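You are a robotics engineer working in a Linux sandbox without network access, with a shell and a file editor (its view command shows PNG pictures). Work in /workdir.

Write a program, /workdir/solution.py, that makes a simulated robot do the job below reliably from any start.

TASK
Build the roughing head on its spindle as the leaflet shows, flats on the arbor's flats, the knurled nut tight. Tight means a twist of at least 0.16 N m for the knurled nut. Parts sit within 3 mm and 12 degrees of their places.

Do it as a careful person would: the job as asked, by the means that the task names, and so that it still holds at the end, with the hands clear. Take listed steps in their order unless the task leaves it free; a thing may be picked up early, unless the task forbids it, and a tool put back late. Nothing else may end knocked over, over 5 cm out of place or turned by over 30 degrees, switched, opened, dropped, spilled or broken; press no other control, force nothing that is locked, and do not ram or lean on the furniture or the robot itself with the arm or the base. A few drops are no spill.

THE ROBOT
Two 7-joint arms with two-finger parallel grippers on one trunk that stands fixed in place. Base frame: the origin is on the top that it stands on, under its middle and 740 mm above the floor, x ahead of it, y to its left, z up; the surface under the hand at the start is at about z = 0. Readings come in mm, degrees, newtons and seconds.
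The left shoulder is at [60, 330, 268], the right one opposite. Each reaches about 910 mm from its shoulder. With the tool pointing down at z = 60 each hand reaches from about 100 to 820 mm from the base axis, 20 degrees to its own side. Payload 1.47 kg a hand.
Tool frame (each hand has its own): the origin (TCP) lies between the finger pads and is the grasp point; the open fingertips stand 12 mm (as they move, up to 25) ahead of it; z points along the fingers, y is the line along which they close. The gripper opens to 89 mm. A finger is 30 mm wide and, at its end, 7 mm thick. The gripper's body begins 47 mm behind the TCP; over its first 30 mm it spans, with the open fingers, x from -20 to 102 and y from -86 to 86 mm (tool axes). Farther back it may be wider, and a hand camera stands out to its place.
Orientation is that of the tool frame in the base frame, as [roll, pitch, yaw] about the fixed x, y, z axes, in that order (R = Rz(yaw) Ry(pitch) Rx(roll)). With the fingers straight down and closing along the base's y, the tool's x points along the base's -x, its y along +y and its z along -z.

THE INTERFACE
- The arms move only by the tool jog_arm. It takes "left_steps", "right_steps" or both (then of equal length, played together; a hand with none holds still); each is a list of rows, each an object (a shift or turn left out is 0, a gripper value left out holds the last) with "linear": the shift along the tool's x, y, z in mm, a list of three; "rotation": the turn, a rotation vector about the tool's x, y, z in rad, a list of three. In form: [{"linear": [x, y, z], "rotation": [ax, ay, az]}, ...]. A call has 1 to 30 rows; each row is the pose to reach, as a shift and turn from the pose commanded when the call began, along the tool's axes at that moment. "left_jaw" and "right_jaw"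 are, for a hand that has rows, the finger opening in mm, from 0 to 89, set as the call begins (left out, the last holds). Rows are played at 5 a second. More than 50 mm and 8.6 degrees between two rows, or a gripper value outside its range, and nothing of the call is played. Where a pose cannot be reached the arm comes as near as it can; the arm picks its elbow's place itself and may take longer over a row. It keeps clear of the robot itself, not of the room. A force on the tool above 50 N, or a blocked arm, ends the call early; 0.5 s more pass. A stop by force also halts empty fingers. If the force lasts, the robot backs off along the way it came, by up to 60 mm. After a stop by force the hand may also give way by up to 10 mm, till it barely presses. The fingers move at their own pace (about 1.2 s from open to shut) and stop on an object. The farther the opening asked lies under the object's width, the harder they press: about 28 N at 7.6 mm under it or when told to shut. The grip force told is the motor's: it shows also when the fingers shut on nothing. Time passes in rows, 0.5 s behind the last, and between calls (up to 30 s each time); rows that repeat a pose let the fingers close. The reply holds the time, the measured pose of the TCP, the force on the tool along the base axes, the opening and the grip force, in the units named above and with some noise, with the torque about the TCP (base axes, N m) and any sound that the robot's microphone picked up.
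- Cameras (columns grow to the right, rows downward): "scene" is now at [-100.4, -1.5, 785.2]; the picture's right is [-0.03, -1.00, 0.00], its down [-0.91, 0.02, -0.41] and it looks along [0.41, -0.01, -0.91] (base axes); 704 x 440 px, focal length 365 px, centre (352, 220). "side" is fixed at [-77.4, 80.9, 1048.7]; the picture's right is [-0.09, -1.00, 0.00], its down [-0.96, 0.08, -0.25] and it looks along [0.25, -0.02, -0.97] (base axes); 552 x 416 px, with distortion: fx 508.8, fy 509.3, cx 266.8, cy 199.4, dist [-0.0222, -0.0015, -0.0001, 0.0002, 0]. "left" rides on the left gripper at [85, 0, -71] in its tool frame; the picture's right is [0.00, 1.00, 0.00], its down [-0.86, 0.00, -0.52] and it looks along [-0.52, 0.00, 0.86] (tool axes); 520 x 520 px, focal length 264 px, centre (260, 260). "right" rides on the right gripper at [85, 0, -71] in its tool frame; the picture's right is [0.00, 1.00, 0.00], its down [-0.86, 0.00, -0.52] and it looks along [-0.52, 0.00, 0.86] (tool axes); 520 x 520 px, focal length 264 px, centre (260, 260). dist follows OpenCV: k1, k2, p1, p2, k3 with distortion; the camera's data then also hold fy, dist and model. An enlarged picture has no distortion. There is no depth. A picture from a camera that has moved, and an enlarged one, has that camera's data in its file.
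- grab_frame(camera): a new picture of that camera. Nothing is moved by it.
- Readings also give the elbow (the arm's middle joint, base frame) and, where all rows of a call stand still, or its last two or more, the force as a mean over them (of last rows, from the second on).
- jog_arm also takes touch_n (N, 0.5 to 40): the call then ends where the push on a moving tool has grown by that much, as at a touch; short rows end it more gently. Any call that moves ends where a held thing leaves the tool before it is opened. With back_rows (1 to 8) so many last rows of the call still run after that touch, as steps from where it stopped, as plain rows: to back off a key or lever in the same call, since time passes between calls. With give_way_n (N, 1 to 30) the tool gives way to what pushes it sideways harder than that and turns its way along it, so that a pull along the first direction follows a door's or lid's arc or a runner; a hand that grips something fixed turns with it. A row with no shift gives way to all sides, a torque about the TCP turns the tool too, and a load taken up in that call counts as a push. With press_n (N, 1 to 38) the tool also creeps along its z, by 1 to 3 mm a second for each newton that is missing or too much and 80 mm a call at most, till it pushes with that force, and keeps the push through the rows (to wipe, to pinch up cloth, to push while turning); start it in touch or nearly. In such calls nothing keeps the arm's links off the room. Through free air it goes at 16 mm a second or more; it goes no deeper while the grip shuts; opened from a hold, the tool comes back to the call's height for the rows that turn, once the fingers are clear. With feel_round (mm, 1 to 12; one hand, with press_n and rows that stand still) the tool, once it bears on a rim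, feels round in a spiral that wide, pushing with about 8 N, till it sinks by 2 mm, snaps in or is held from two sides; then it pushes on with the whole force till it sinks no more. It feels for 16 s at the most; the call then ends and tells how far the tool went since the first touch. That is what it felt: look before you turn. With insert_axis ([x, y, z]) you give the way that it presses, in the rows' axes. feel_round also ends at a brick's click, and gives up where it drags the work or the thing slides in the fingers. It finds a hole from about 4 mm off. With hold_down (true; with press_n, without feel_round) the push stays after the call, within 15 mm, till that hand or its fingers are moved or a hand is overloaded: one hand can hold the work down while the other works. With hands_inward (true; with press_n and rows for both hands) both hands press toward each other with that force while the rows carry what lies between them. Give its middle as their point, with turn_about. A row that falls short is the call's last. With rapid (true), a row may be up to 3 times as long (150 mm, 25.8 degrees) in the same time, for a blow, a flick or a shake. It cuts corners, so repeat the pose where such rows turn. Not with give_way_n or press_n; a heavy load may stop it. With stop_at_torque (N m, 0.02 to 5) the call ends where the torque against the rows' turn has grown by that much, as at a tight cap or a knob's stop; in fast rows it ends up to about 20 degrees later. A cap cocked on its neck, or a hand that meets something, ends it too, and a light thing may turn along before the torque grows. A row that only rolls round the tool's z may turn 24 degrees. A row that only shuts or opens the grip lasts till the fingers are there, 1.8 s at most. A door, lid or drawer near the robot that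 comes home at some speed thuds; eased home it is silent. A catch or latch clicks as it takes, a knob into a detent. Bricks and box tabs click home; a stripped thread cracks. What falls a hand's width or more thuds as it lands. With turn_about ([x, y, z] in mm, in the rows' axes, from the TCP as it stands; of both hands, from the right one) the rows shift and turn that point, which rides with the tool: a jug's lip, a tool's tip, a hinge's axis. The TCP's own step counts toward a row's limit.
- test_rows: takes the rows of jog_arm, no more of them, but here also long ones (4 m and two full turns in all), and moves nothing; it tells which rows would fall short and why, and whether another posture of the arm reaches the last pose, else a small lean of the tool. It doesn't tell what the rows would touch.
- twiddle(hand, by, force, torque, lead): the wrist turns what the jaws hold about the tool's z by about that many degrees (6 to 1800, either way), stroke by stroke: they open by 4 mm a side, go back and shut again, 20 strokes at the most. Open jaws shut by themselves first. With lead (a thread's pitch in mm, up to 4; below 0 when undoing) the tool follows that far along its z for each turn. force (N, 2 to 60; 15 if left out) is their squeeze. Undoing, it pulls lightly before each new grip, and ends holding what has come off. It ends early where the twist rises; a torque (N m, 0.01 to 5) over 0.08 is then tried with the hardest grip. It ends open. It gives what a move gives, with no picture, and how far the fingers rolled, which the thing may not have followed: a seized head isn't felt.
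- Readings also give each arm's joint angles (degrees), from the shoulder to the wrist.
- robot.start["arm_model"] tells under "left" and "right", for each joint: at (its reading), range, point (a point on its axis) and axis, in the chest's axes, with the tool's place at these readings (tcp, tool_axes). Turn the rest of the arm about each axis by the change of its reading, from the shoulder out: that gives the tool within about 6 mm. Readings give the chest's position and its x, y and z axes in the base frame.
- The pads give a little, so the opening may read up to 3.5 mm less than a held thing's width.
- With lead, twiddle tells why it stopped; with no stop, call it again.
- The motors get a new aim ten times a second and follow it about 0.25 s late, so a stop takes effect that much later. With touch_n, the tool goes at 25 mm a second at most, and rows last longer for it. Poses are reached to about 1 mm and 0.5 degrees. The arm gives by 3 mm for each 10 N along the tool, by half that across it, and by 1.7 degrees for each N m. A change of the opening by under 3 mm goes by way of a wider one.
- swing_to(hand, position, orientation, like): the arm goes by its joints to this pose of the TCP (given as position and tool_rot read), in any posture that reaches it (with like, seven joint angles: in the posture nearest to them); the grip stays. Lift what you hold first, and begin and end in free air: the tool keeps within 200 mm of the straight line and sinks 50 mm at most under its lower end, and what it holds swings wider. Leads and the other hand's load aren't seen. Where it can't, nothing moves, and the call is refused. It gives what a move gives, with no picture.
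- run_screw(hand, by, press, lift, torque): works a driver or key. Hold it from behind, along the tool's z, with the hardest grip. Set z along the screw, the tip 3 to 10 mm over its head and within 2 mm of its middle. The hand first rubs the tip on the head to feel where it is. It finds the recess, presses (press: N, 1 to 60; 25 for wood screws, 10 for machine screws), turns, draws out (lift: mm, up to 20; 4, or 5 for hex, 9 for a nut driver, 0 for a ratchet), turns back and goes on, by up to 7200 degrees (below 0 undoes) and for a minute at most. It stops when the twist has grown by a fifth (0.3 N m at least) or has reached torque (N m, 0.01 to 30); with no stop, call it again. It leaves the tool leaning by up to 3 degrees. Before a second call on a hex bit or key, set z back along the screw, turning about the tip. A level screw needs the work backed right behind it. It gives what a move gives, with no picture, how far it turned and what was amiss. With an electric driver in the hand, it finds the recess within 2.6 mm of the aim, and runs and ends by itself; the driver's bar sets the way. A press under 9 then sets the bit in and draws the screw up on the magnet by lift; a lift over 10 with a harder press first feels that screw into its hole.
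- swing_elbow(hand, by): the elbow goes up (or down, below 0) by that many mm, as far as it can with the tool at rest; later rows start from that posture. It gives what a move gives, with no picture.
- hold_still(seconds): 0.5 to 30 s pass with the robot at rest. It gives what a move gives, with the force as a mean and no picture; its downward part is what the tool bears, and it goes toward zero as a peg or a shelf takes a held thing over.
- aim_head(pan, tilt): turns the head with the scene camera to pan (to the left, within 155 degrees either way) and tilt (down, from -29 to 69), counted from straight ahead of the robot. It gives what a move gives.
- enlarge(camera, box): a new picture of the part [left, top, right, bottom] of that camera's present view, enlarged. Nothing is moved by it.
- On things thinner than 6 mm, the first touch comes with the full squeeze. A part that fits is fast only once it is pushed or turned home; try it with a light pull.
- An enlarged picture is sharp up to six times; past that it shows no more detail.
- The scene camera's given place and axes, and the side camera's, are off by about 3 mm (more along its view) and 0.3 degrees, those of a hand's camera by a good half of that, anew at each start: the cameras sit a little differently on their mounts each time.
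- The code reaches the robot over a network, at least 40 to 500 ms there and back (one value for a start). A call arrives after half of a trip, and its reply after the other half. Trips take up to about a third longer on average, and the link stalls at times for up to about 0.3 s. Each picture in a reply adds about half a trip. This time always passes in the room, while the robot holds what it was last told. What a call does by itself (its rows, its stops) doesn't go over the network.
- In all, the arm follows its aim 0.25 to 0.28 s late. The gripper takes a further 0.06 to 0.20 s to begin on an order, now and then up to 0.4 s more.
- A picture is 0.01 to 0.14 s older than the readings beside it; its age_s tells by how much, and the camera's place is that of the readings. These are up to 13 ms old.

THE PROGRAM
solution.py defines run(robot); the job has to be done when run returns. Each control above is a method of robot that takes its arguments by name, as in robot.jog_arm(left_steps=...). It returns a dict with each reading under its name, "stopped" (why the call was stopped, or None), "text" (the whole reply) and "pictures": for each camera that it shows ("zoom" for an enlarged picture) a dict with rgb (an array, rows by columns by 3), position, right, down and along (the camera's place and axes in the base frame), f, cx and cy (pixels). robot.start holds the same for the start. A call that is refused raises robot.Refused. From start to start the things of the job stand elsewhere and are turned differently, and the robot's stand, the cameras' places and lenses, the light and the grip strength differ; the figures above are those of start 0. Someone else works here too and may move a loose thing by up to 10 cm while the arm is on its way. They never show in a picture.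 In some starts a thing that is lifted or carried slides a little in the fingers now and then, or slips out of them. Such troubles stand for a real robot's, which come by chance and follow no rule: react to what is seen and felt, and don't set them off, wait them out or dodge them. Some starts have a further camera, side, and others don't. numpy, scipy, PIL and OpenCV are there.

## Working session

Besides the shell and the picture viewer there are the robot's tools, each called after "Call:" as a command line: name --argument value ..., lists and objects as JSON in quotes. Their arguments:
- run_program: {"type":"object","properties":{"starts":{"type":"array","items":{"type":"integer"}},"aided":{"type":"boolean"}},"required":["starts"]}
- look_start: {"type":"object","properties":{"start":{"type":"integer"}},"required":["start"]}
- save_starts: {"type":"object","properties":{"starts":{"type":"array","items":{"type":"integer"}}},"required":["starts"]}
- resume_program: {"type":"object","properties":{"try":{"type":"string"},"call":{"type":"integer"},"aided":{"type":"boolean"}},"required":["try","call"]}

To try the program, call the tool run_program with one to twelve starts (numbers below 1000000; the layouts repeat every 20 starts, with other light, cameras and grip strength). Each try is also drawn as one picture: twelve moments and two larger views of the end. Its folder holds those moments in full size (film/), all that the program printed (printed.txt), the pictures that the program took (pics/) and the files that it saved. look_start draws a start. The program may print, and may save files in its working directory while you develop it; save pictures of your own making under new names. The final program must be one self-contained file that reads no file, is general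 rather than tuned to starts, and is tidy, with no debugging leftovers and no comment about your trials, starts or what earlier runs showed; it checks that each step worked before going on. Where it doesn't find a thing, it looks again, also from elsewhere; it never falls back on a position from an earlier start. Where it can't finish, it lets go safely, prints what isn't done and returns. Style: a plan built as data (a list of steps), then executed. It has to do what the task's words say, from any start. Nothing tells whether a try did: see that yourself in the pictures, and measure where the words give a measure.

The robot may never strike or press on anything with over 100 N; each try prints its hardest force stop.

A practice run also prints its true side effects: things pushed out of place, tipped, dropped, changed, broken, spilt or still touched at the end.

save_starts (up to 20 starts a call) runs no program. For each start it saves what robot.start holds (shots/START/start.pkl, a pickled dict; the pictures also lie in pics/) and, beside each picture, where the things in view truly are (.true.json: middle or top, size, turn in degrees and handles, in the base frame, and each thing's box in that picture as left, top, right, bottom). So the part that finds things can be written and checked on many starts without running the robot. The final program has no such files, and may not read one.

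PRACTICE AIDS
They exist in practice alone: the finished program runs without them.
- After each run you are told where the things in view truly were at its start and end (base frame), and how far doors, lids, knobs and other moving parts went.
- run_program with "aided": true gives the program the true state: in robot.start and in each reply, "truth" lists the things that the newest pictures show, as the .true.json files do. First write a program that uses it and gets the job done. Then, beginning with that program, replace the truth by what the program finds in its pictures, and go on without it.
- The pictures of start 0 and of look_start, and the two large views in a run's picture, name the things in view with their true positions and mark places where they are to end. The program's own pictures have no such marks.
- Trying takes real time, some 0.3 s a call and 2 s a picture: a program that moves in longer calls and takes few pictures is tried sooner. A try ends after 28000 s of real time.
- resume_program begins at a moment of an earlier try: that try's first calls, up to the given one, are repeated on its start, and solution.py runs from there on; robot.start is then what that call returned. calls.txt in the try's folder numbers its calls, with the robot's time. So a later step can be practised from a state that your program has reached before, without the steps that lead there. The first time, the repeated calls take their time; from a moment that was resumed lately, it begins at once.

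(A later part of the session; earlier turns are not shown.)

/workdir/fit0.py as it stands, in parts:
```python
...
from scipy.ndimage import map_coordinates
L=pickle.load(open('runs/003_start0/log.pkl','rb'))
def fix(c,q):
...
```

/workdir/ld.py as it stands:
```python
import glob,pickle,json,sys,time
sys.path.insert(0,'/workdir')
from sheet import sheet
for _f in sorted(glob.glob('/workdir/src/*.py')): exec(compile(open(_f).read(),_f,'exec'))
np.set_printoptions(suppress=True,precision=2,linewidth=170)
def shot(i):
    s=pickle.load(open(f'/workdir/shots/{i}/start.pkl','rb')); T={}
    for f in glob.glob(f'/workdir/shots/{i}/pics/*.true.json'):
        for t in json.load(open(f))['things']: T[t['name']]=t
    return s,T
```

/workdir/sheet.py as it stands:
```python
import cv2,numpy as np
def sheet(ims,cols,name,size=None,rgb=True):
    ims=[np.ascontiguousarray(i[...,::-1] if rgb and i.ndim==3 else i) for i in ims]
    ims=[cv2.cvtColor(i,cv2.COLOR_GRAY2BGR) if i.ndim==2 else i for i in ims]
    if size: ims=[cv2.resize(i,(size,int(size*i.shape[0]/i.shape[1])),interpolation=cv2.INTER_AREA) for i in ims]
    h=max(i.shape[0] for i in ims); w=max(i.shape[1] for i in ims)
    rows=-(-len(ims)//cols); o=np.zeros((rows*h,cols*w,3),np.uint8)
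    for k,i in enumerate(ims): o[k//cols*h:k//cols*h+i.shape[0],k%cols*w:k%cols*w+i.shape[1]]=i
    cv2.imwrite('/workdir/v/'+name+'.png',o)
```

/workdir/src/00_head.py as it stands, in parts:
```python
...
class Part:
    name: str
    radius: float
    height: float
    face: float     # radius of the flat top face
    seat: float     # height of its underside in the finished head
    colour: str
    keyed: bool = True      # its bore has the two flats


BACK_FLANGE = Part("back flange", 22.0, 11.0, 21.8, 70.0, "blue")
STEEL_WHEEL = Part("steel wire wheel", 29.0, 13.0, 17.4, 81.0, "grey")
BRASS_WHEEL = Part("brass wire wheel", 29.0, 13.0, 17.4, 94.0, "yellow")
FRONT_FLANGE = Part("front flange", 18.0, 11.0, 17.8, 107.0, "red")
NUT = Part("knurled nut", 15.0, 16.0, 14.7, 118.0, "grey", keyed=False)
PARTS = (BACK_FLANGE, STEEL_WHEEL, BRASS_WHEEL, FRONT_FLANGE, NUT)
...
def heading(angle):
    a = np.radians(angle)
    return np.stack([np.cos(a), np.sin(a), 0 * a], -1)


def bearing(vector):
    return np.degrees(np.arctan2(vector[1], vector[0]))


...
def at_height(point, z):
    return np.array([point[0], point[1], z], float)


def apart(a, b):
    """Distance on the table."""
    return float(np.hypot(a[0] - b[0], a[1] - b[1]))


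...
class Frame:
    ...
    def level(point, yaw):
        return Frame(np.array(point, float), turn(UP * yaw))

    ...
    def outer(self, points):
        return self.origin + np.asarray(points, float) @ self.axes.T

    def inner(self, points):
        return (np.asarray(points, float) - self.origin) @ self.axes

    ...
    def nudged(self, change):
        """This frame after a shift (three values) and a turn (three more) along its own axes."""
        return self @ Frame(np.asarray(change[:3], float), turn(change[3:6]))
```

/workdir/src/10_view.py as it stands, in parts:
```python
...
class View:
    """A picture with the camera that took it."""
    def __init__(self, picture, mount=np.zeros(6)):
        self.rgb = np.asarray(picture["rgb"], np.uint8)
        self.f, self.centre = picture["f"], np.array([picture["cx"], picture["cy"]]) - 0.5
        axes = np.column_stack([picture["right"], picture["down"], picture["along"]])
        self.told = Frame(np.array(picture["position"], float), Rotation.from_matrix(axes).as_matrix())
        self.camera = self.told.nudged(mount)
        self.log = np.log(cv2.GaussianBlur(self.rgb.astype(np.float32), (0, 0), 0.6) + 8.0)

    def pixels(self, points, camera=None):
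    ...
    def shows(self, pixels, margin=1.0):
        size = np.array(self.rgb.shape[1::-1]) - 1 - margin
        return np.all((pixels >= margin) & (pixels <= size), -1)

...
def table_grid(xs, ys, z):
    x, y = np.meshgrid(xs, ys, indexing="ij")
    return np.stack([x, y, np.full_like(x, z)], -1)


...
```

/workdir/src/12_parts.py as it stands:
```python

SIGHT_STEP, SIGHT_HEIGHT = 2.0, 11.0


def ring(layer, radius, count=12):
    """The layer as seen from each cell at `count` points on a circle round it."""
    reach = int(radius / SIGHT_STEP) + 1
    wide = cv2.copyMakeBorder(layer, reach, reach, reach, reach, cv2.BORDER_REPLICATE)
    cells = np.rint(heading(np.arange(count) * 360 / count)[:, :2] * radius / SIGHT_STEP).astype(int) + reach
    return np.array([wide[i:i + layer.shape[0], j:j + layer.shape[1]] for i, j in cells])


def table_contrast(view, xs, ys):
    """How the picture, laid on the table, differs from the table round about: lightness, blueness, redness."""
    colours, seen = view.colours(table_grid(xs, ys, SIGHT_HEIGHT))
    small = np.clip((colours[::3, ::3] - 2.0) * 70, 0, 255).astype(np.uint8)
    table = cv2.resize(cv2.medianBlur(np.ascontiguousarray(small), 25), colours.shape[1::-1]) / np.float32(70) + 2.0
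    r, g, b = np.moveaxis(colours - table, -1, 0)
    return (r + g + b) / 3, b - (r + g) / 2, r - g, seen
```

View /workdir/v/a.png

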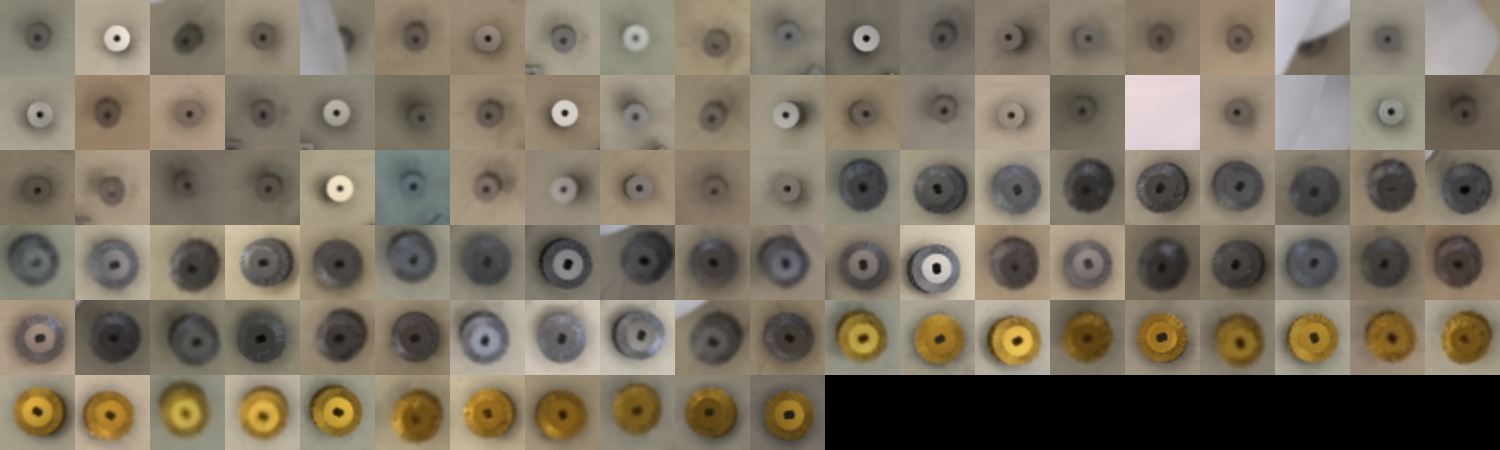

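```bash
cd /workdir; python - <<'EOF'
s=open('src/00_head.py').read()
s=s.replace('''    colour: str
''','''    tint: tuple     # its blueness and redness against the table
''').replace('"blue")','(0.74, -0.40))').replace('81.0, "grey")','81.0, (0.15, -0.04))').replace('"yellow")','(-0.90, 0.21))').replace('"red")','(-0.46, 0.89))').replace('118.0, "grey",','118.0, (0.06, 0.0),')
open('src/00_head.py','w').write(s)
EOF
cat >> src/12_parts.py <<'EOF'


def likeness(part, light, blue, red):
    """For each cell, from 0 to 1: how much it looks like the middle of this part."""
    def quantile(layer, radius, rank):
        return np.sort(ring(layer, radius), 0)[rank]

    off_tint = np.hypot(blue - part.tint[0], red - part.tint[1]) / (0.1 + 0.3 * np.hypot(*part.tint))
    coloured = np.exp(-quantile(off_tint, 0.65 * part.radius, 8) ** 2)
    not_table = np.hypot(np.hypot(blue, red) * 3, light)
    bore = quantile(light, 10, 2) - cv2.erode(cv2.blur(light, (2, 2)), np.ones((2, 2)))
    if part.keyed:
        body = np.clip(quantile(not_table, 0.8 * part.radius, 1) / 0.55, 0, 1) ** 2
        bore = np.clip(0.3 + bore / 0.5, 0, 1)
        around = quantile(not_table, part.radius + 14, 6)
    else:
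        body = np.clip(quantile(not_table, 11, 4) / 0.25, 0.3, 1)
        bore = np.clip(bore / 0.7, 0, 1)
        around = quantile(not_table, part.radius + 10, 7)
    return coloured * body * bore * np.exp(-(around / 0.4) ** 2)


def sight_parts(views, parts, ruled_out, area=(-120, 700, -700, 700)):
    """For each part its likeliest place on the table, as (score, place)."""
    xs, ys = np.arange(*area[:2], SIGHT_STEP), np.arange(*area[2:], SIGHT_STEP)
    grid = table_grid(xs, ys, 0.0)
    scores = {part: 0 for part in parts}
    for view in views:
        *contrast, seen = table_contrast(view, xs, ys)
        for part in parts:
            score = likeness(part, *contrast) * seen
            scores[part] = scores[part] + cv2.dilate(score, np.ones((3, 3))) + 0.1 * score
    found = {}
    for part, score in scores.items():
        score = cv2.blur(score, (3, 3)) * ~ruled_out(part, grid)
        cell = np.unravel_index(score.argmax(), score.shape)
        found[part] = (float(score[cell]), grid[cell])
    return found
EOF
cat > t.py <<'EOF'
from ld import *
SP={0:(190,100),1:(240,-150),2:(290,-150),4:(240,-100),6:(290,200),9:(240,-100),10:(348,150),13:(340,-150),14:(274,76),15:(344,-148),16:(344,-148),18:(290,200),19:(340,-200)}
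G={p.name:[] for p in PARTS};Bd={p.name:[] for p in PARTS}
for i in range(60):
    s,T=shot(i); V=[View(s['pictures'][c]) for c in ('scene','left','right')]
    L=T['leaflet']; yaw=L['yaw']+90; F=Frame.level(np.array(L['centre'])*[1,1,0]-96.5*heading(yaw),yaw); S=np.array([*SP.get(i%20,(290,-100)),0])
    def out(part,g): return (F.inner(g)[...,0]>-10)&(abs(F.inner(g)[...,1])<330)|(F.inner(g)[...,0]>190)|(np.linalg.norm(g-S,axis=-1)<72)|(np.hypot(g[...,0]-60,abs(g[...,1])-330)<75)
    t=time.process_time(); R=sight_parts(V,PARTS,out); t=time.process_time()-t
    R2=sight_parts(V,PARTS,lambda p,g: out(p,g)|(np.linalg.norm(g-np.array(T[p.name]['centre']),axis=-1)<25))
    for p in PARTS:
        e=apart(R[p][1],T[p.name]['centre'])
        Bd[p.name].append(R2[p][0])
        if e<9: G[p.name].append(R[p][0])
        if e>7 or R[p][0]<0.25 or R2[p][0]>0.25: print(i,p.name,'%.2f'%R[p][0],R[p][1][:2],'err %.0f'%e,'next %.2f'%R2[p][0],R2[p][1][:2])
print(t)
for n in G: print(n,len(G[n]),np.percentile(G[n],[0,10,50]),np.percentile(Bd[n],[50,90,100]))
EOF
python t.py
```

```text
1 knurled nut 1.01 [ 144. -126.] err 1 next 0.27 [-16. 336.]
2 knurled nut 2.13 [ 390. -466.] err 4 next 0.26 [ 346. -254.]
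3 steel wire wheel 0.93 [ 178. -312.] err 7 next 0.15 [72.  4.]
3 knurled nut 1.75 [ 422. -320.] err 1 next 0.41 [ 204. -340.]
4 back flange 1.07 [ 152. -176.] err 3 next 0.33 [ 504. -520.]
5 back flange 1.47 [414. -40.] err 7 next 0.22 [ 554. -520.]
5 brass wire wheel 2.03 [238. 162.] err 7 next 0.01 [ 698. -506.]
5 knurled nut 0.86 [ 260. -326.] err 3 next 0.27 [ 324. -166.]
6 knurled nut 1.57 [380. -12.] err 5 next 0.26 [288.  28.]
7 knurled nut 1.42 [ 406. -264.] err 4 next 0.28 [ 202. -226.]
8 steel wire wheel 1.04 [ 142. -236.] err 4 next 0.49 [352. 572.]
8 knurled nut 0.84 [214. -10.] err 5 next 0.65 [576. 544.]
10 steel wire wheel 1.90 [296. 310.] err 2 next 0.42 [646. 562.]
10 knurled nut 1.46 [ 98. 192.] err 3 next 0.42 [632. 678.]
11 back flange 1.02 [ 98. 126.] err 7 next 0.05 [ 580. -622.]
11 front flange 1.05 [ 140. -202.] err 11 next 0.01 [366. -52.]
11 knurled nut 0.96 [ 252. -362.] err 5 next 0.32 [ -16. -338.]
12 knurled nut 0.61 [ 208. -204.] err 3 next 0.27 [586. 552.]
13 knurled nut 1.41 [350. -20.] err 6 next 0.37 [ 190. -158.]
14 steel wire wheel 2.90 [336. 192.] err 2 next 0.46 [672. 470.]
14 knurled nut 1.91 [164.  34.] err 1 next 0.29 [182. 596.]
15 steel wire wheel 3.01 [448. -78.] err 2 next 0.54 [ 648. -260.]
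15 knurled nut 2.11 [ 386. -342.] err 4 next 0.48 [ 248. -666.]
16 knurled nut 1.89 [ 368. -282.] err 1 next 0.25 [ 358. -260.]
18 knurled nut 1.34 [220. -82.] err 4 next 0.48 [250. 282.]
19 knurled nut 0.51 [ 210. -206.] err 11 next 0.18 [ 302. -262.]
23 knurled nut 1.60 [ 422. -320.] err 1 next 0.27 [ 188. -314.]
25 knurled nut 1.43 [ 262. -324.] err 4 next 0.39 [214.   0.]
27 knurled nut 2.34 [ 402. -264.] err 0 next 0.25 [ 196. -190.]
28 steel wire wheel 2.05 [ 142. -238.] err 2 next 0.27 [674. 240.]
28 knurled nut 2.35 [212. -12.] err 2 next 0.26 [ 256. -164.]
29 knurled nut 0.93 [ 288. -444.] err 5 next 0.29 [-16. 340.]
30 steel wire wheel 1.51 [300. 318.] err 7 next 0.30 [668. 660.]
30 front flange 0.57 [224. -84.] err 12 next 0.03 [536. 218.]
30 knurled nut 0.69 [100. 204.] err 12 next 0.49 [308. 282.]
31 knurled nut 1.28 [ 254. -368.] err 1 next 0.40 [586. 562.]
32 knurled nut 1.20 [ 208. -200.] err 5 next 0.28 [-94. -26.]
34 front flange 0.25 [  72. -162.] err 6 next 0.03 [204. -42.]
34 knurled nut 1.67 [168.  34.] err 4 next 0.47 [256. 658.]
35 knurled nut 1.10 [ 388. -332.] err 10 next 0.54 [ 248. -642.]
36 steel wire wheel 1.95 [ 410. -422.] err 2 next 0.51 [ 640. -244.]
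38 knurled nut 1.01 [218. -78.] err 4 next 0.39 [250. 260.]
39 knurled nut 0.80 [ 208. -204.] err 9 next 0.20 [504. 446.]
40 knurled nut 0.79 [ 166. -128.] err 5 next 0.30 [592. 678.]
41 knurled nut 0.49 [ 142. -126.] err 2 next 0.41 [ 34. 496.]
42 knurled nut 0.99 [ 386. -464.] err 0 next 0.28 [26. 40.]
43 knurled nut 2.16 [ 424. -322.] err 4 next 0.40 [688. 504.]
44 knurled nut 1.37 [ 230. -374.] err 1 next 0.45 [ 46. 550.]
45 back flange 1.71 [410. -44.] err 4 next 0.27 [ 556. -514.]
47 knurled nut 1.19 [ 404. -262.] err 3 next 0.25 [ 252. -162.]
48 knurled nut 0.47 [ 138. -230.] err 229 next 0.47 [ 138. -230.]
49 knurled nut 1.61 [ 288. -448.] err 1 next 0.25 [540. 546.]
50 knurled nut 0.74 [ 92. 194.] err 3 next 0.36 [-16. 338.]
51 front flange 1.61 [ 158. -204.] err 8 next 0.03 [376. -50.]
51 knurled nut 1.37 [ 258. -372.] err 7 next 0.43 [200. -52.]
52 steel wire wheel 2.43 [ 400. -316.] err 3 next 0.26 [382. 584.]
52 knurled nut 1.49 [ 206. -198.] err 6 next 0.31 [ 86. 564.]
54 steel wire wheel 2.85 [336. 192.] err 2 next 0.31 [698. 484.]
54 front flange 0.14 [  58. -162.] err 8 next 0.02 [204. -42.]
54 knurled nut 0.83 [162.  36.] err 2 next 0.31 [234. 644.]
55 steel wire wheel 3.02 [448. -78.] err 2 next 0.66 [ 646. -200.]
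55 knurled nut 2.15 [ 386. -342.] err 4 next 0.31 [   2. -424.]
56 steel wire wheel 2.51 [ 408. -420.] err 3 next 0.52 [ 680. -244.]
58 knurled nut 1.61 [220. -80.] err 4 next 0.66 [256. 318.]
59 knurled nut 1.30 [ 196. -200.] err 4 next 0.34 [ 292. -146.]
3.815328308000005
back flange 60 [0.38 1.02 2.07] [0.08 0.18 0.33]
steel wire wheel 60 [0.83 1.04 2.08] [0.13 0.42 0.66]
brass wire wheel 60 [0.74 1.   2.07] [0.   0.03 0.23]
front flange 58 [0.14 0.68 1.85] [0.02 0.03 0.04]
knurled nut 55 [0.43 0.79 1.41] [0.28 0.47 0.66]
```

```bash
cd /workdir; cat > src/14_edges.py <<'EOF'


# ------------------------------------------------------------------ fitting outlines to pictures
# An outline is an array (n, 2, 3): points on a thing's edges, each with a second one just along the edge.

def arc(radius, z, count, start=0.0, end=360.0, centre=(0.0, 0.0)):
    angles = start + (np.arange(count) + 0.5) * (end - start) / count
    return at_height(centre, z) + radius * heading(angles[:, None] + [0.0, 0.2])


def line(start, end, count):
    shares = (np.arange(count)[:, None] + [0.5, 0.51]) / count
    return np.array(start) + shares[..., None] * np.subtract(end, start)


def edge_normals(pixels):
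    along = pixels[..., 1, :] - pixels[..., 0, :]
    return along[..., ::-1] * [1, -1] / (np.linalg.norm(along, axis=-1, keepdims=True) + 1e-9)


def nearest_edges(view, pixels, reach):
    """Across each outline point: the picture's edge, its normal, and whether there is one."""
    normals = edge_normals(pixels)
    offsets = np.arange(-reach - 1.0, reach + 1.01, 0.5)
    across = pixels[:, :1] + offsets[:, None] * normals[:, None]
    along = normals[:, None, ::-1] * [1, -1]
    profile = sum(cv2.remap(view.smooth, (across + k * along).astype(np.float32), None, cv2.INTER_CUBIC)
                  for k in (-2, -1, 0, 1, 2)) / 5
    slope = np.linalg.norm(profile[:, 2:] - profile[:, :-2], axis=-1)
    peaks = (slope[:, 1:-1] >= slope[:, :-2]) & (slope[:, 1:-1] >= slope[:, 2:])
    merit = np.sqrt(slope[:, 1:-1]) * peaks * np.exp(-(offsets[2:-2] / reach) ** 2)
    best, rows = merit.argmax(1) + 1, np.arange(len(pixels))
    before, top, after = (slope[rows, best + k] for k in (-1, 0, 1))
    offset = offsets[best + 1] + 0.25 * np.clip((after - before) / (2 * top - before - after + 1e-6), -1, 1)
    found = (merit.max(1) > 1.5) & view.shows(pixels[:, 0], reach + 3)
    return pixels[:, 0] + offset[:, None] * normals, normals, found


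def fit_outlines(views, project, guess, spread, reaches):
    """Adjusts the values so that the outlines, as project(values) draws them in each view, lie on edges.

    Returns the values and, for each view, which outline points met an edge."""
    values = guess = np.array(guess, float)
    for reach in reaches:
        edges = [nearest_edges(view, pixels, reach) for view, pixels in zip(views, project(values))]

        def gaps(trial):
            return [((pixels[:, 0] - edge) * normals).sum(-1)
                    for pixels, (edge, normals, _) in zip(project(trial), edges)]

        def misfit(trial):
            gap = np.concatenate([gap[found] for gap, (_, _, found) in zip(gaps(trial), edges)])
            soft = max(0.6, reach / 6)
            return np.r_[np.sign(gap) * soft * np.sqrt(np.log1p((gap / soft) ** 2)), (trial - guess) / spread]

        values = least_squares(misfit, values, x_scale=spread, max_nfev=15).x
    return values, [found & (np.abs(gap) < 1.5) for gap, (_, _, found) in zip(gaps(values), edges)]
EOF
python - <<'EOF'
s=open('/workdir/src/10_view.py').read()
s=s.replace("""        self.log = np.log(cv2.GaussianBlur(self.rgb.astype(np.float32), (0, 0), 0.6) + 8.0)
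""","""        self.smooth = cv2.GaussianBlur(self.rgb.astype(np.float32), (0, 0), 0.7)
        self.log = np.log(self.smooth + 8.0)
""")
open('/workdir/src/10_view.py','w').write(s)
EOF
cat >> ld.py <<'EOF'
def draw(view,pix,ok=None,scale=1):
    im=cv2.resize(view.rgb,None,fx=scale,fy=scale,interpolation=cv2.INTER_CUBIC)
    for k,p in enumerate(pix):
        if np.abs(p).max()<3000: cv2.circle(im,tuple(int(round(c)) for c in ((p+.5)*scale-.5)*8),9,(0,255,0) if ok is None or ok[k] else (255,0,0),-1,cv2.LINE_AA,3)
    return im
EOF
cat > t.py <<'EOF'
from ld import *
L=pickle.load(open('runs/003_start0/log.pkl','rb'))
V=[View(l['pic']) for l in L if l['tag'] in('arbor','all')]
names='px py pz sx sy sr sz bx by bz hr hz cr cz tr tz'.split()
d0=dict(px=60,py=45,pz=6,sx=49.5,sy=34.5,sr=4.8,sz=8.5,bx=33,by=30,bz=33,hr=23,hz=57,cr=12,cz=70,tr=3,tz=132)
def model(d,eye):
    o=[]
    for s in (-1,1):
        o+=[line((-d['px']+4,s*d['py'],d['pz']),(d['px']-4,s*d['py'],d['pz']),16),line((s*d['px'],-d['py']+4,d['pz']),(s*d['px'],d['py']-4,d['pz']),12)]
        o+=[arc(d['sr'],d['sz'],12,centre=(s*d['sx'],t*d['sy'])) for t in (-1,1)]
    a=bearing(eye)
    o+=[arc(d['hr'],d['hz'],30,a+100,a+260),arc(d['cr'],d['cz'],30),arc(d['tr'],d['tz'],16)]
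    return np.concatenate(o)
def hidden(P,eye):
    R=P[:,None]+np.linspace(0.5,150,120)[:,None]*((eye-P)/np.linalg.norm(eye-P,axis=1)[:,None])[:,None]
    r=np.hypot(R[...,0],R[...,1]); z=R[...,2]
    return (((abs(R[...,0])<34)&(abs(R[...,1])<31)&(z<36))|((r<21)&(z<57))|((r<25)&(z<60)&(P[:,2:]<40))|((r<11)&(z<69))|((r<6.5)&(z<132)&(P[:,2:]<100))).any(1)
F0=Frame.level([190,100.7,0],90); eyes=[F0.inner(v.camera.origin) for v in V]; vis=[~hidden(model(d0,e)[:,0],e) for e in eyes]
def project(x):
    F=Frame.level([x[0],x[1],0],x[2]); d=dict(zip(names,x[9:]))
    return [v.pixels(F.outer(model(d,e)[m]),v.told.nudged(x[3:9])) for v,e,m in zip(V,eyes,vis)]
x0=np.r_[190,100.7,90,-0.7,-.37,-.13,.07,-.19,-.08,[d0[n] for n in names]]; sp=np.r_[3,3,3,2,2,2,.2,.2,.2,np.ones(len(names))*2]; sp[9+names.index('cz')]=.01
x,ok=fit_outlines(V,project,x0,sp,(8,6,4,3,3))
print(x[:9],{n:round(v,2) for n,v in zip(names,x[9:].tolist())},[o.mean().round(2) for o in ok])
P=project(x); sheet([draw(V[k],P[k][:,0],ok[k],1.4) for k in (0,3,4,9)],2,'a')
EOF
python t.py
```

```text
[189.75 100.92  89.92  -1.12   0.84  -1.59   0.22  -0.06  -0.15] {'px': 58.95, 'py': 43.87, 'pz': 7.77, 'sx': 48.82, 'sy': 33.86, 'sr': 4.77, 'sz': 9.71, 'bx': 33.0, 'by': 30.0, 'bz': 33.0, 'hr': 21.78, 'hz': 56.24, 'cr': 11.56, 'cz': 70.0, 'tr': 2.94, 'tz': 133.84} [np.float64(0.64), np.float64(0.96), np.float64(0.66), np.float64(0.97), np.float64(0.67), np.float64(0.98), np.float64(0.61), np.float64(0.97), np.float64(0.66), np.float64(0.9), np.float64(0.71), np.float64(0.99)]
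```

View /workdir/v/a.png

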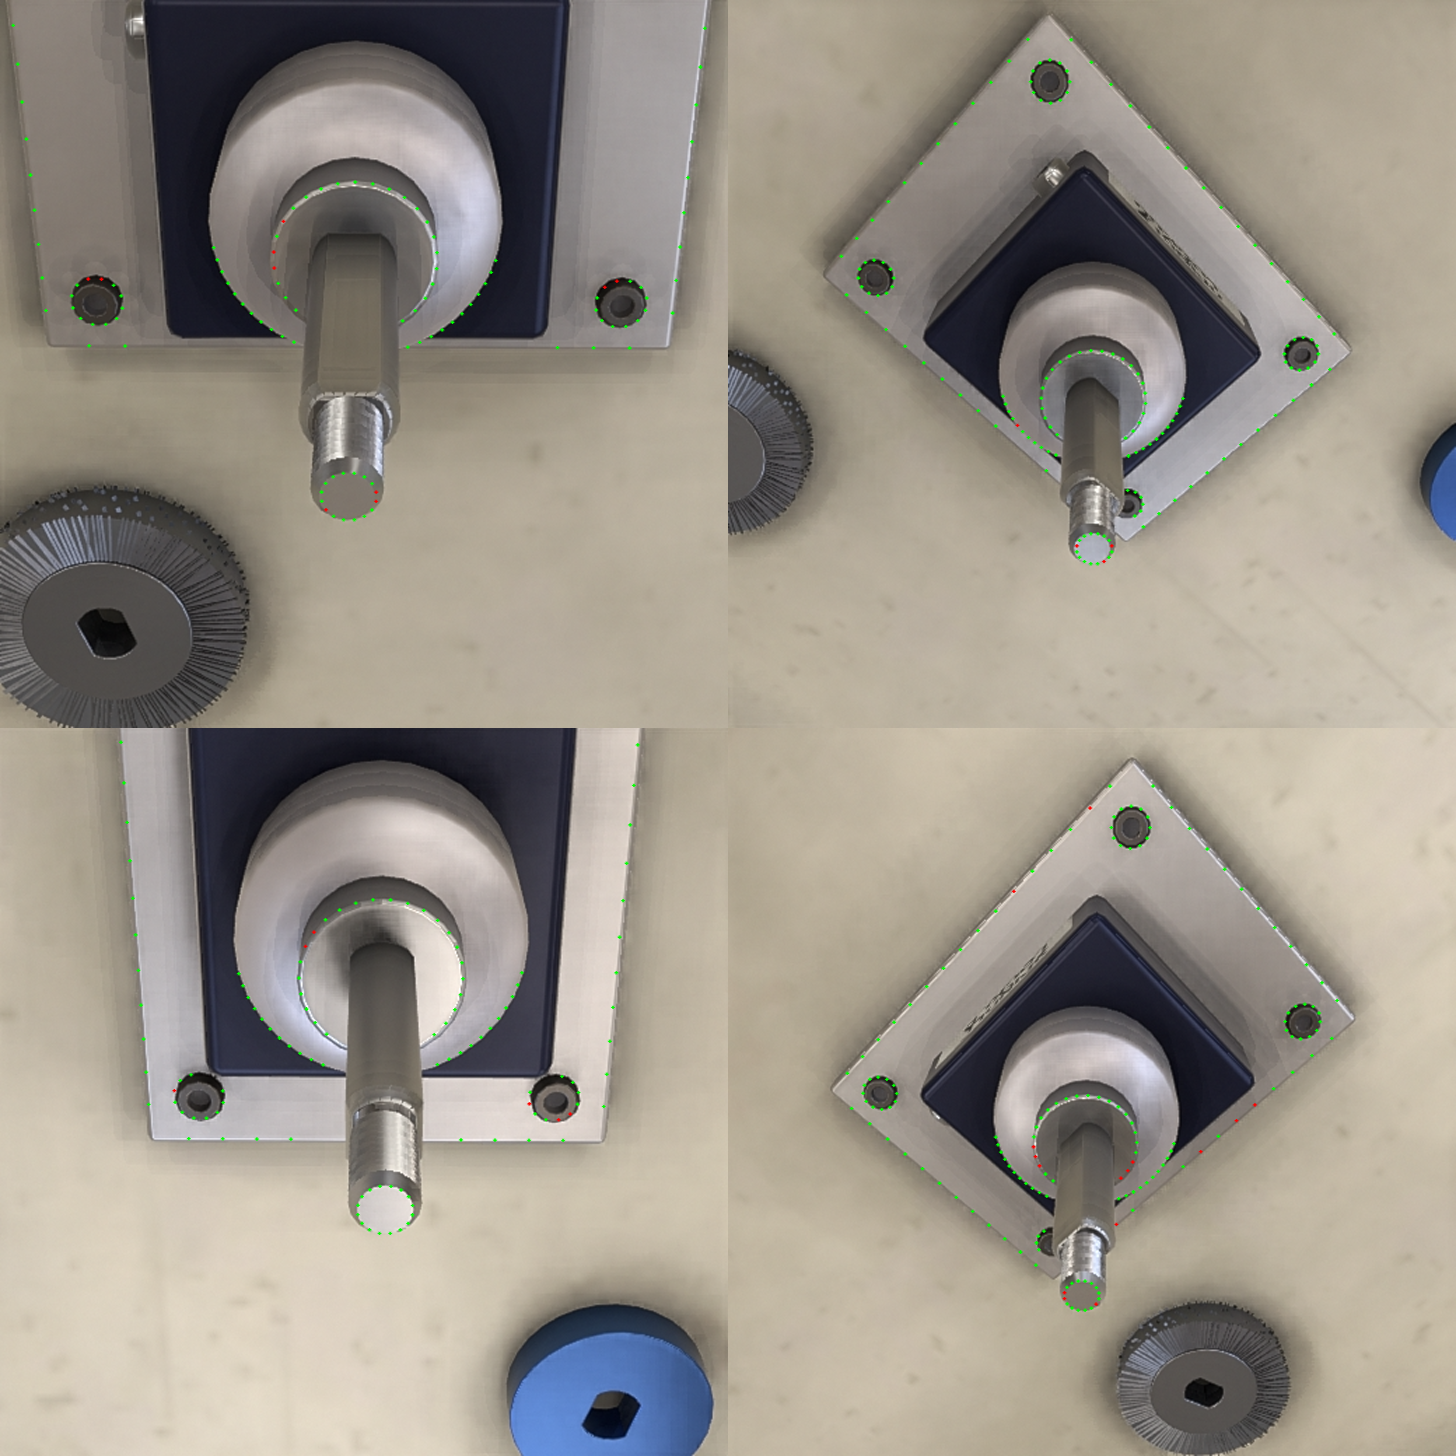

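```bash
cd /workdir; ls; ls src runs; wc -l src/*.py *.py; cat src/00_head.py src/10_view.py
```

```text
base.py
dev.py
fit0.py
kin.py
ld.py
pics
runs
sheet.py
shots
showT.py
solution.py
src
start0
t.py
v
runs:
002_start0
003_start0
004_start0
005_start0
006_start0
007_start0
008_start0

src:
00_head.py
10_view.py
12_parts.py
14_edges.py
   97 src/00_head.py
  102 src/10_view.py
   57 src/12_parts.py
   57 src/14_edges.py
   49 base.py
   12 dev.py
   30 fit0.py
   22 kin.py
   15 ld.py
    9 sheet.py
   15 showT.py
   77 solution.py
   25 t.py
  567 total
"""Builds the roughing head on its spindle: two flanges, two wire wheels and the knurled nut.

Lengths are in mm, angles in degrees, and places in the base frame unless a name says otherwise.
"""
from dataclasses import dataclass

import cv2
import numpy as np
from scipy.ndimage import map_coordinates
from scipy.optimize import least_squares
from scipy.spatial.transform import Rotation


# ------------------------------------------------------------------ the job

@dataclass(frozen=True)
class Part:
    name: str
    radius: float
    height: float
    face: float     # radius of the flat top face
    seat: float     # height of its underside in the finished head
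    tint: tuple     # its blueness and redness against the table
    keyed: bool = True      # its bore has the two flats


BACK_FLANGE = Part("back flange", 22.0, 11.0, 21.8, 70.0, (0.74, -0.40))
STEEL_WHEEL = Part("steel wire wheel", 29.0, 13.0, 17.4, 81.0, (0.15, -0.04))
BRASS_WHEEL = Part("brass wire wheel", 29.0, 13.0, 17.4, 94.0, (-0.90, 0.21))
FRONT_FLANGE = Part("front flange", 18.0, 11.0, 17.8, 107.0, (-0.46, 0.89))
NUT = Part("knurled nut", 15.0, 16.0, 14.7, 118.0, (0.06, 0.0), keyed=False)
PARTS = (BACK_FLANGE, STEEL_WHEEL, BRASS_WHEEL, FRONT_FLANGE, NUT)


# ------------------------------------------------------------------ geometry

UP = np.array([0.0, 0.0, 1.0])


def wrap(angle, period=360.0):
    return (angle + period / 2) % period - period / 2


def heading(angle):
    a = np.radians(angle)
    return np.stack([np.cos(a), np.sin(a), 0 * a], -1)


def bearing(vector):
    return np.degrees(np.arctan2(vector[1], vector[0]))


def turn(rotvec):
    return Rotation.from_rotvec(rotvec, degrees=True).as_matrix()


def at_height(point, z):
    return np.array([point[0], point[1], z], float)


def apart(a, b):
    """Distance on the table."""
    return float(np.hypot(a[0] - b[0], a[1] - b[1]))


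@dataclass
class Frame:
    origin: np.ndarray
    axes: np.ndarray

    @staticmethod
    def level(point, yaw):
        return Frame(np.array(point, float), turn(UP * yaw))

    @property
    def yaw(self):
        return bearing(self.axes[:, 0])

    def outer(self, points):
        return self.origin + np.asarray(points, float) @ self.axes.T

    def inner(self, points):
        return (np.asarray(points, float) - self.origin) @ self.axes

    def __matmul__(self, other):
        return Frame(self.outer(other.origin), self.axes @ other.axes)

    def inverse(self):
        return Frame(-self.origin @ self.axes, self.axes.T)

    def shifted(self, by):
        return Frame(self.origin + by, self.axes)

    def nudged(self, change):
        """This frame after a shift (three values) and a turn (three more) along its own axes."""
        return self @ Frame(np.asarray(change[:3], float), turn(change[3:6]))


# ------------------------------------------------------------------ pictures

class View:
    """A picture with the camera that took it."""

    def __init__(self, picture, mount=np.zeros(6)):
        self.rgb = np.asarray(picture["rgb"], np.uint8)
        self.f, self.centre = picture["f"], np.array([picture["cx"], picture["cy"]]) - 0.5
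        axes = np.column_stack([picture["right"], picture["down"], picture["along"]])
        self.told = Frame(np.array(picture["position"], float), Rotation.from_matrix(axes).as_matrix())
        self.camera = self.told.nudged(mount)
        self.smooth = cv2.GaussianBlur(self.rgb.astype(np.float32), (0, 0), 0.7)
        self.log = np.log(self.smooth + 8.0)

    def pixels(self, points, camera=None):
        local = (camera or self.camera).inner(points)
        return self.centre + self.f * local[..., :2] / np.maximum(local[..., 2:], 1e-3)

    def shows(self, pixels, margin=1.0):
        size = np.array(self.rgb.shape[1::-1]) - 1 - margin
        return np.all((pixels >= margin) & (pixels <= size), -1)

    def colours(self, points):
        """Log colours at a 2-D array of points, and which of them lie in the picture."""
        pixels = np.clip(self.pixels(points), -9.0, 9999.0).astype(np.float32)
        return cv2.remap(self.log, pixels, None, cv2.INTER_LINEAR, borderMode=cv2.BORDER_REPLICATE), self.shows(pixels)


def table_grid(xs, ys, z):
    x, y = np.meshgrid(xs, ys, indexing="ij")
    return np.stack([x, y, np.full_like(x, z)], -1)


# Patterns are lists of (x, y, z, r, g, b): a spot in the thing's own frame and its rough colour.
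PAPER, INK, NAVY, METAL = (200, 200, 200), (70, 70, 72), (32, 33, 52), (150, 148, 148)
BOARD_LEAN, BOARD_HALF_WIDTH, BOARD_TOP, BOARD_DEPTH = 28.0, 210.0, 265.0, 193.0


def on_board(across, up, colour):
    lean = np.radians(BOARD_LEAN)
    return (up * np.sin(lean), -across, up * np.cos(lean), *colour)


LEAFLET_PATTERN = np.array(
    [on_board(*spot) for spot in (
        (-150, 190, (50, 50, 60)), (-64, 210, (35, 60, 110)), (-38, 210, (35, 60, 110)), (49, 231, INK),
        (149, 231, (150, 105, 40)), (-150, 80, (135, 40, 40)), (-150, 25, (165, 145, 95)), (-50, 81, (110, 110, 108)),
        (-50, 35, (180, 115, 115)), (50, 57, (50, 50, 60)), (50, 100, (115, 70, 40)), (115, 70, (115, 110, 105)),
        (187, 70, (115, 110, 105)), (150, 54, (150, 105, 45)), (150, 86, (150, 105, 45)), (-114, 131, (135, 40, 40)))]
    + [on_board(across, up, PAPER) for across in (-190, -108, -88, -8, 14, 90) for up in (95, 235)]
    + [on_board(across, up, PAPER) for across, up in (
        (-150, 125), (-60, 120), (-100, 40), (-5, 25), (90, 20), (150, 20), (150, 118), (-195, 50), (110, 235), (190, 235))])

SPINDLE_PATTERN = np.array(
    [(x, y, 35, *NAVY) for x in (-28, 28) for y in (-24, -12, 12, 24)]
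    + [(x, y, 35, *NAVY) for x in (-18, 18) for y in (-25, 25)]
    + [(*(18 * heading(a)[:2]), 60, *METAL) for a in range(0, 360, 45)]
    + [(x, y, 6, *METAL) for x in (-52, -44, 44, 52) for y in (-18, 0, 18)]
    + [(x, y, 6, *METAL) for x in (-30, -10, 10, 30) for y in (-40, 40)], float)


def find_pattern(views, pattern, xs, ys, yaws, count=1):
    """The places where a pattern fits best, as (score, frame); each view adds its correlation."""
    step = xs[1] - xs[0]
    pad = int(np.hypot(pattern[:, 0], pattern[:, 1]).max() / step) + 2
    wide = [np.arange(-pad, len(axis) + pad) * step + axis[0] for axis in (xs, ys)]
    wanted = np.log(pattern[:, 3:] + 8.0)
    wanted = (wanted - wanted.mean(0)).astype(np.float32)
    scores = np.zeros((len(yaws), len(xs), len(ys)), np.float32)
    for view in views:
        layers = {z: view.colours(table_grid(*wide, z)) for z in set(pattern[:, 2])}
        for score, yaw in zip(scores, yaws):
            total = squares = product = seen = 0
            cells = np.rint(pattern[:, :3] @ turn(UP * yaw).T / step).astype(int) + pad
            for (i, j, _), z, colour in zip(cells, pattern[:, 2], wanted):
                window = np.s_[i:i + len(xs), j:j + len(ys)]
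                found = layers[z][0][window]
                total, squares, product = total + found, squares + found * found, product + found * colour
                seen = seen + layers[z][1][window]
            spread = (squares - total * total / len(pattern)).sum(-1) + 0.1 * len(pattern)
            match = product.sum(-1) / np.sqrt(spread * (wanted ** 2).sum())
            score += np.where(seen > 0.7 * len(pattern), np.maximum(match, 0) ** 3, 0)
    best = []
    for _ in range(count):
        k, i, j = np.unravel_index(scores.argmax(), scores.shape)
        best.append((float(scores[k, i, j]), Frame.level([xs[i], ys[j], 0], yaws[k])))
        scores[:, max(i - 10, 0):i + 11, max(j - 10, 0):j + 11] = 0
    return best


def find_leaflet(views):
    """The middle of the leaflet's foot, with x pointing into the board."""
    return find_pattern(views, LEAFLET_PATTERN, np.arange(250, 720, 6.0), np.arange(-450, 450, 6.0),
                        np.arange(-78, 79, 3.0))[0]


def find_spindles(views):
    """Likely places of the spindle, with x along its plate and so along the arbor's flats."""
    return find_pattern(views, SPINDLE_PATTERN, np.arange(100, 600, 4.0), np.arange(-500, 500, 4.0),
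                        np.arange(0, 180, 10.0), count=3)
```

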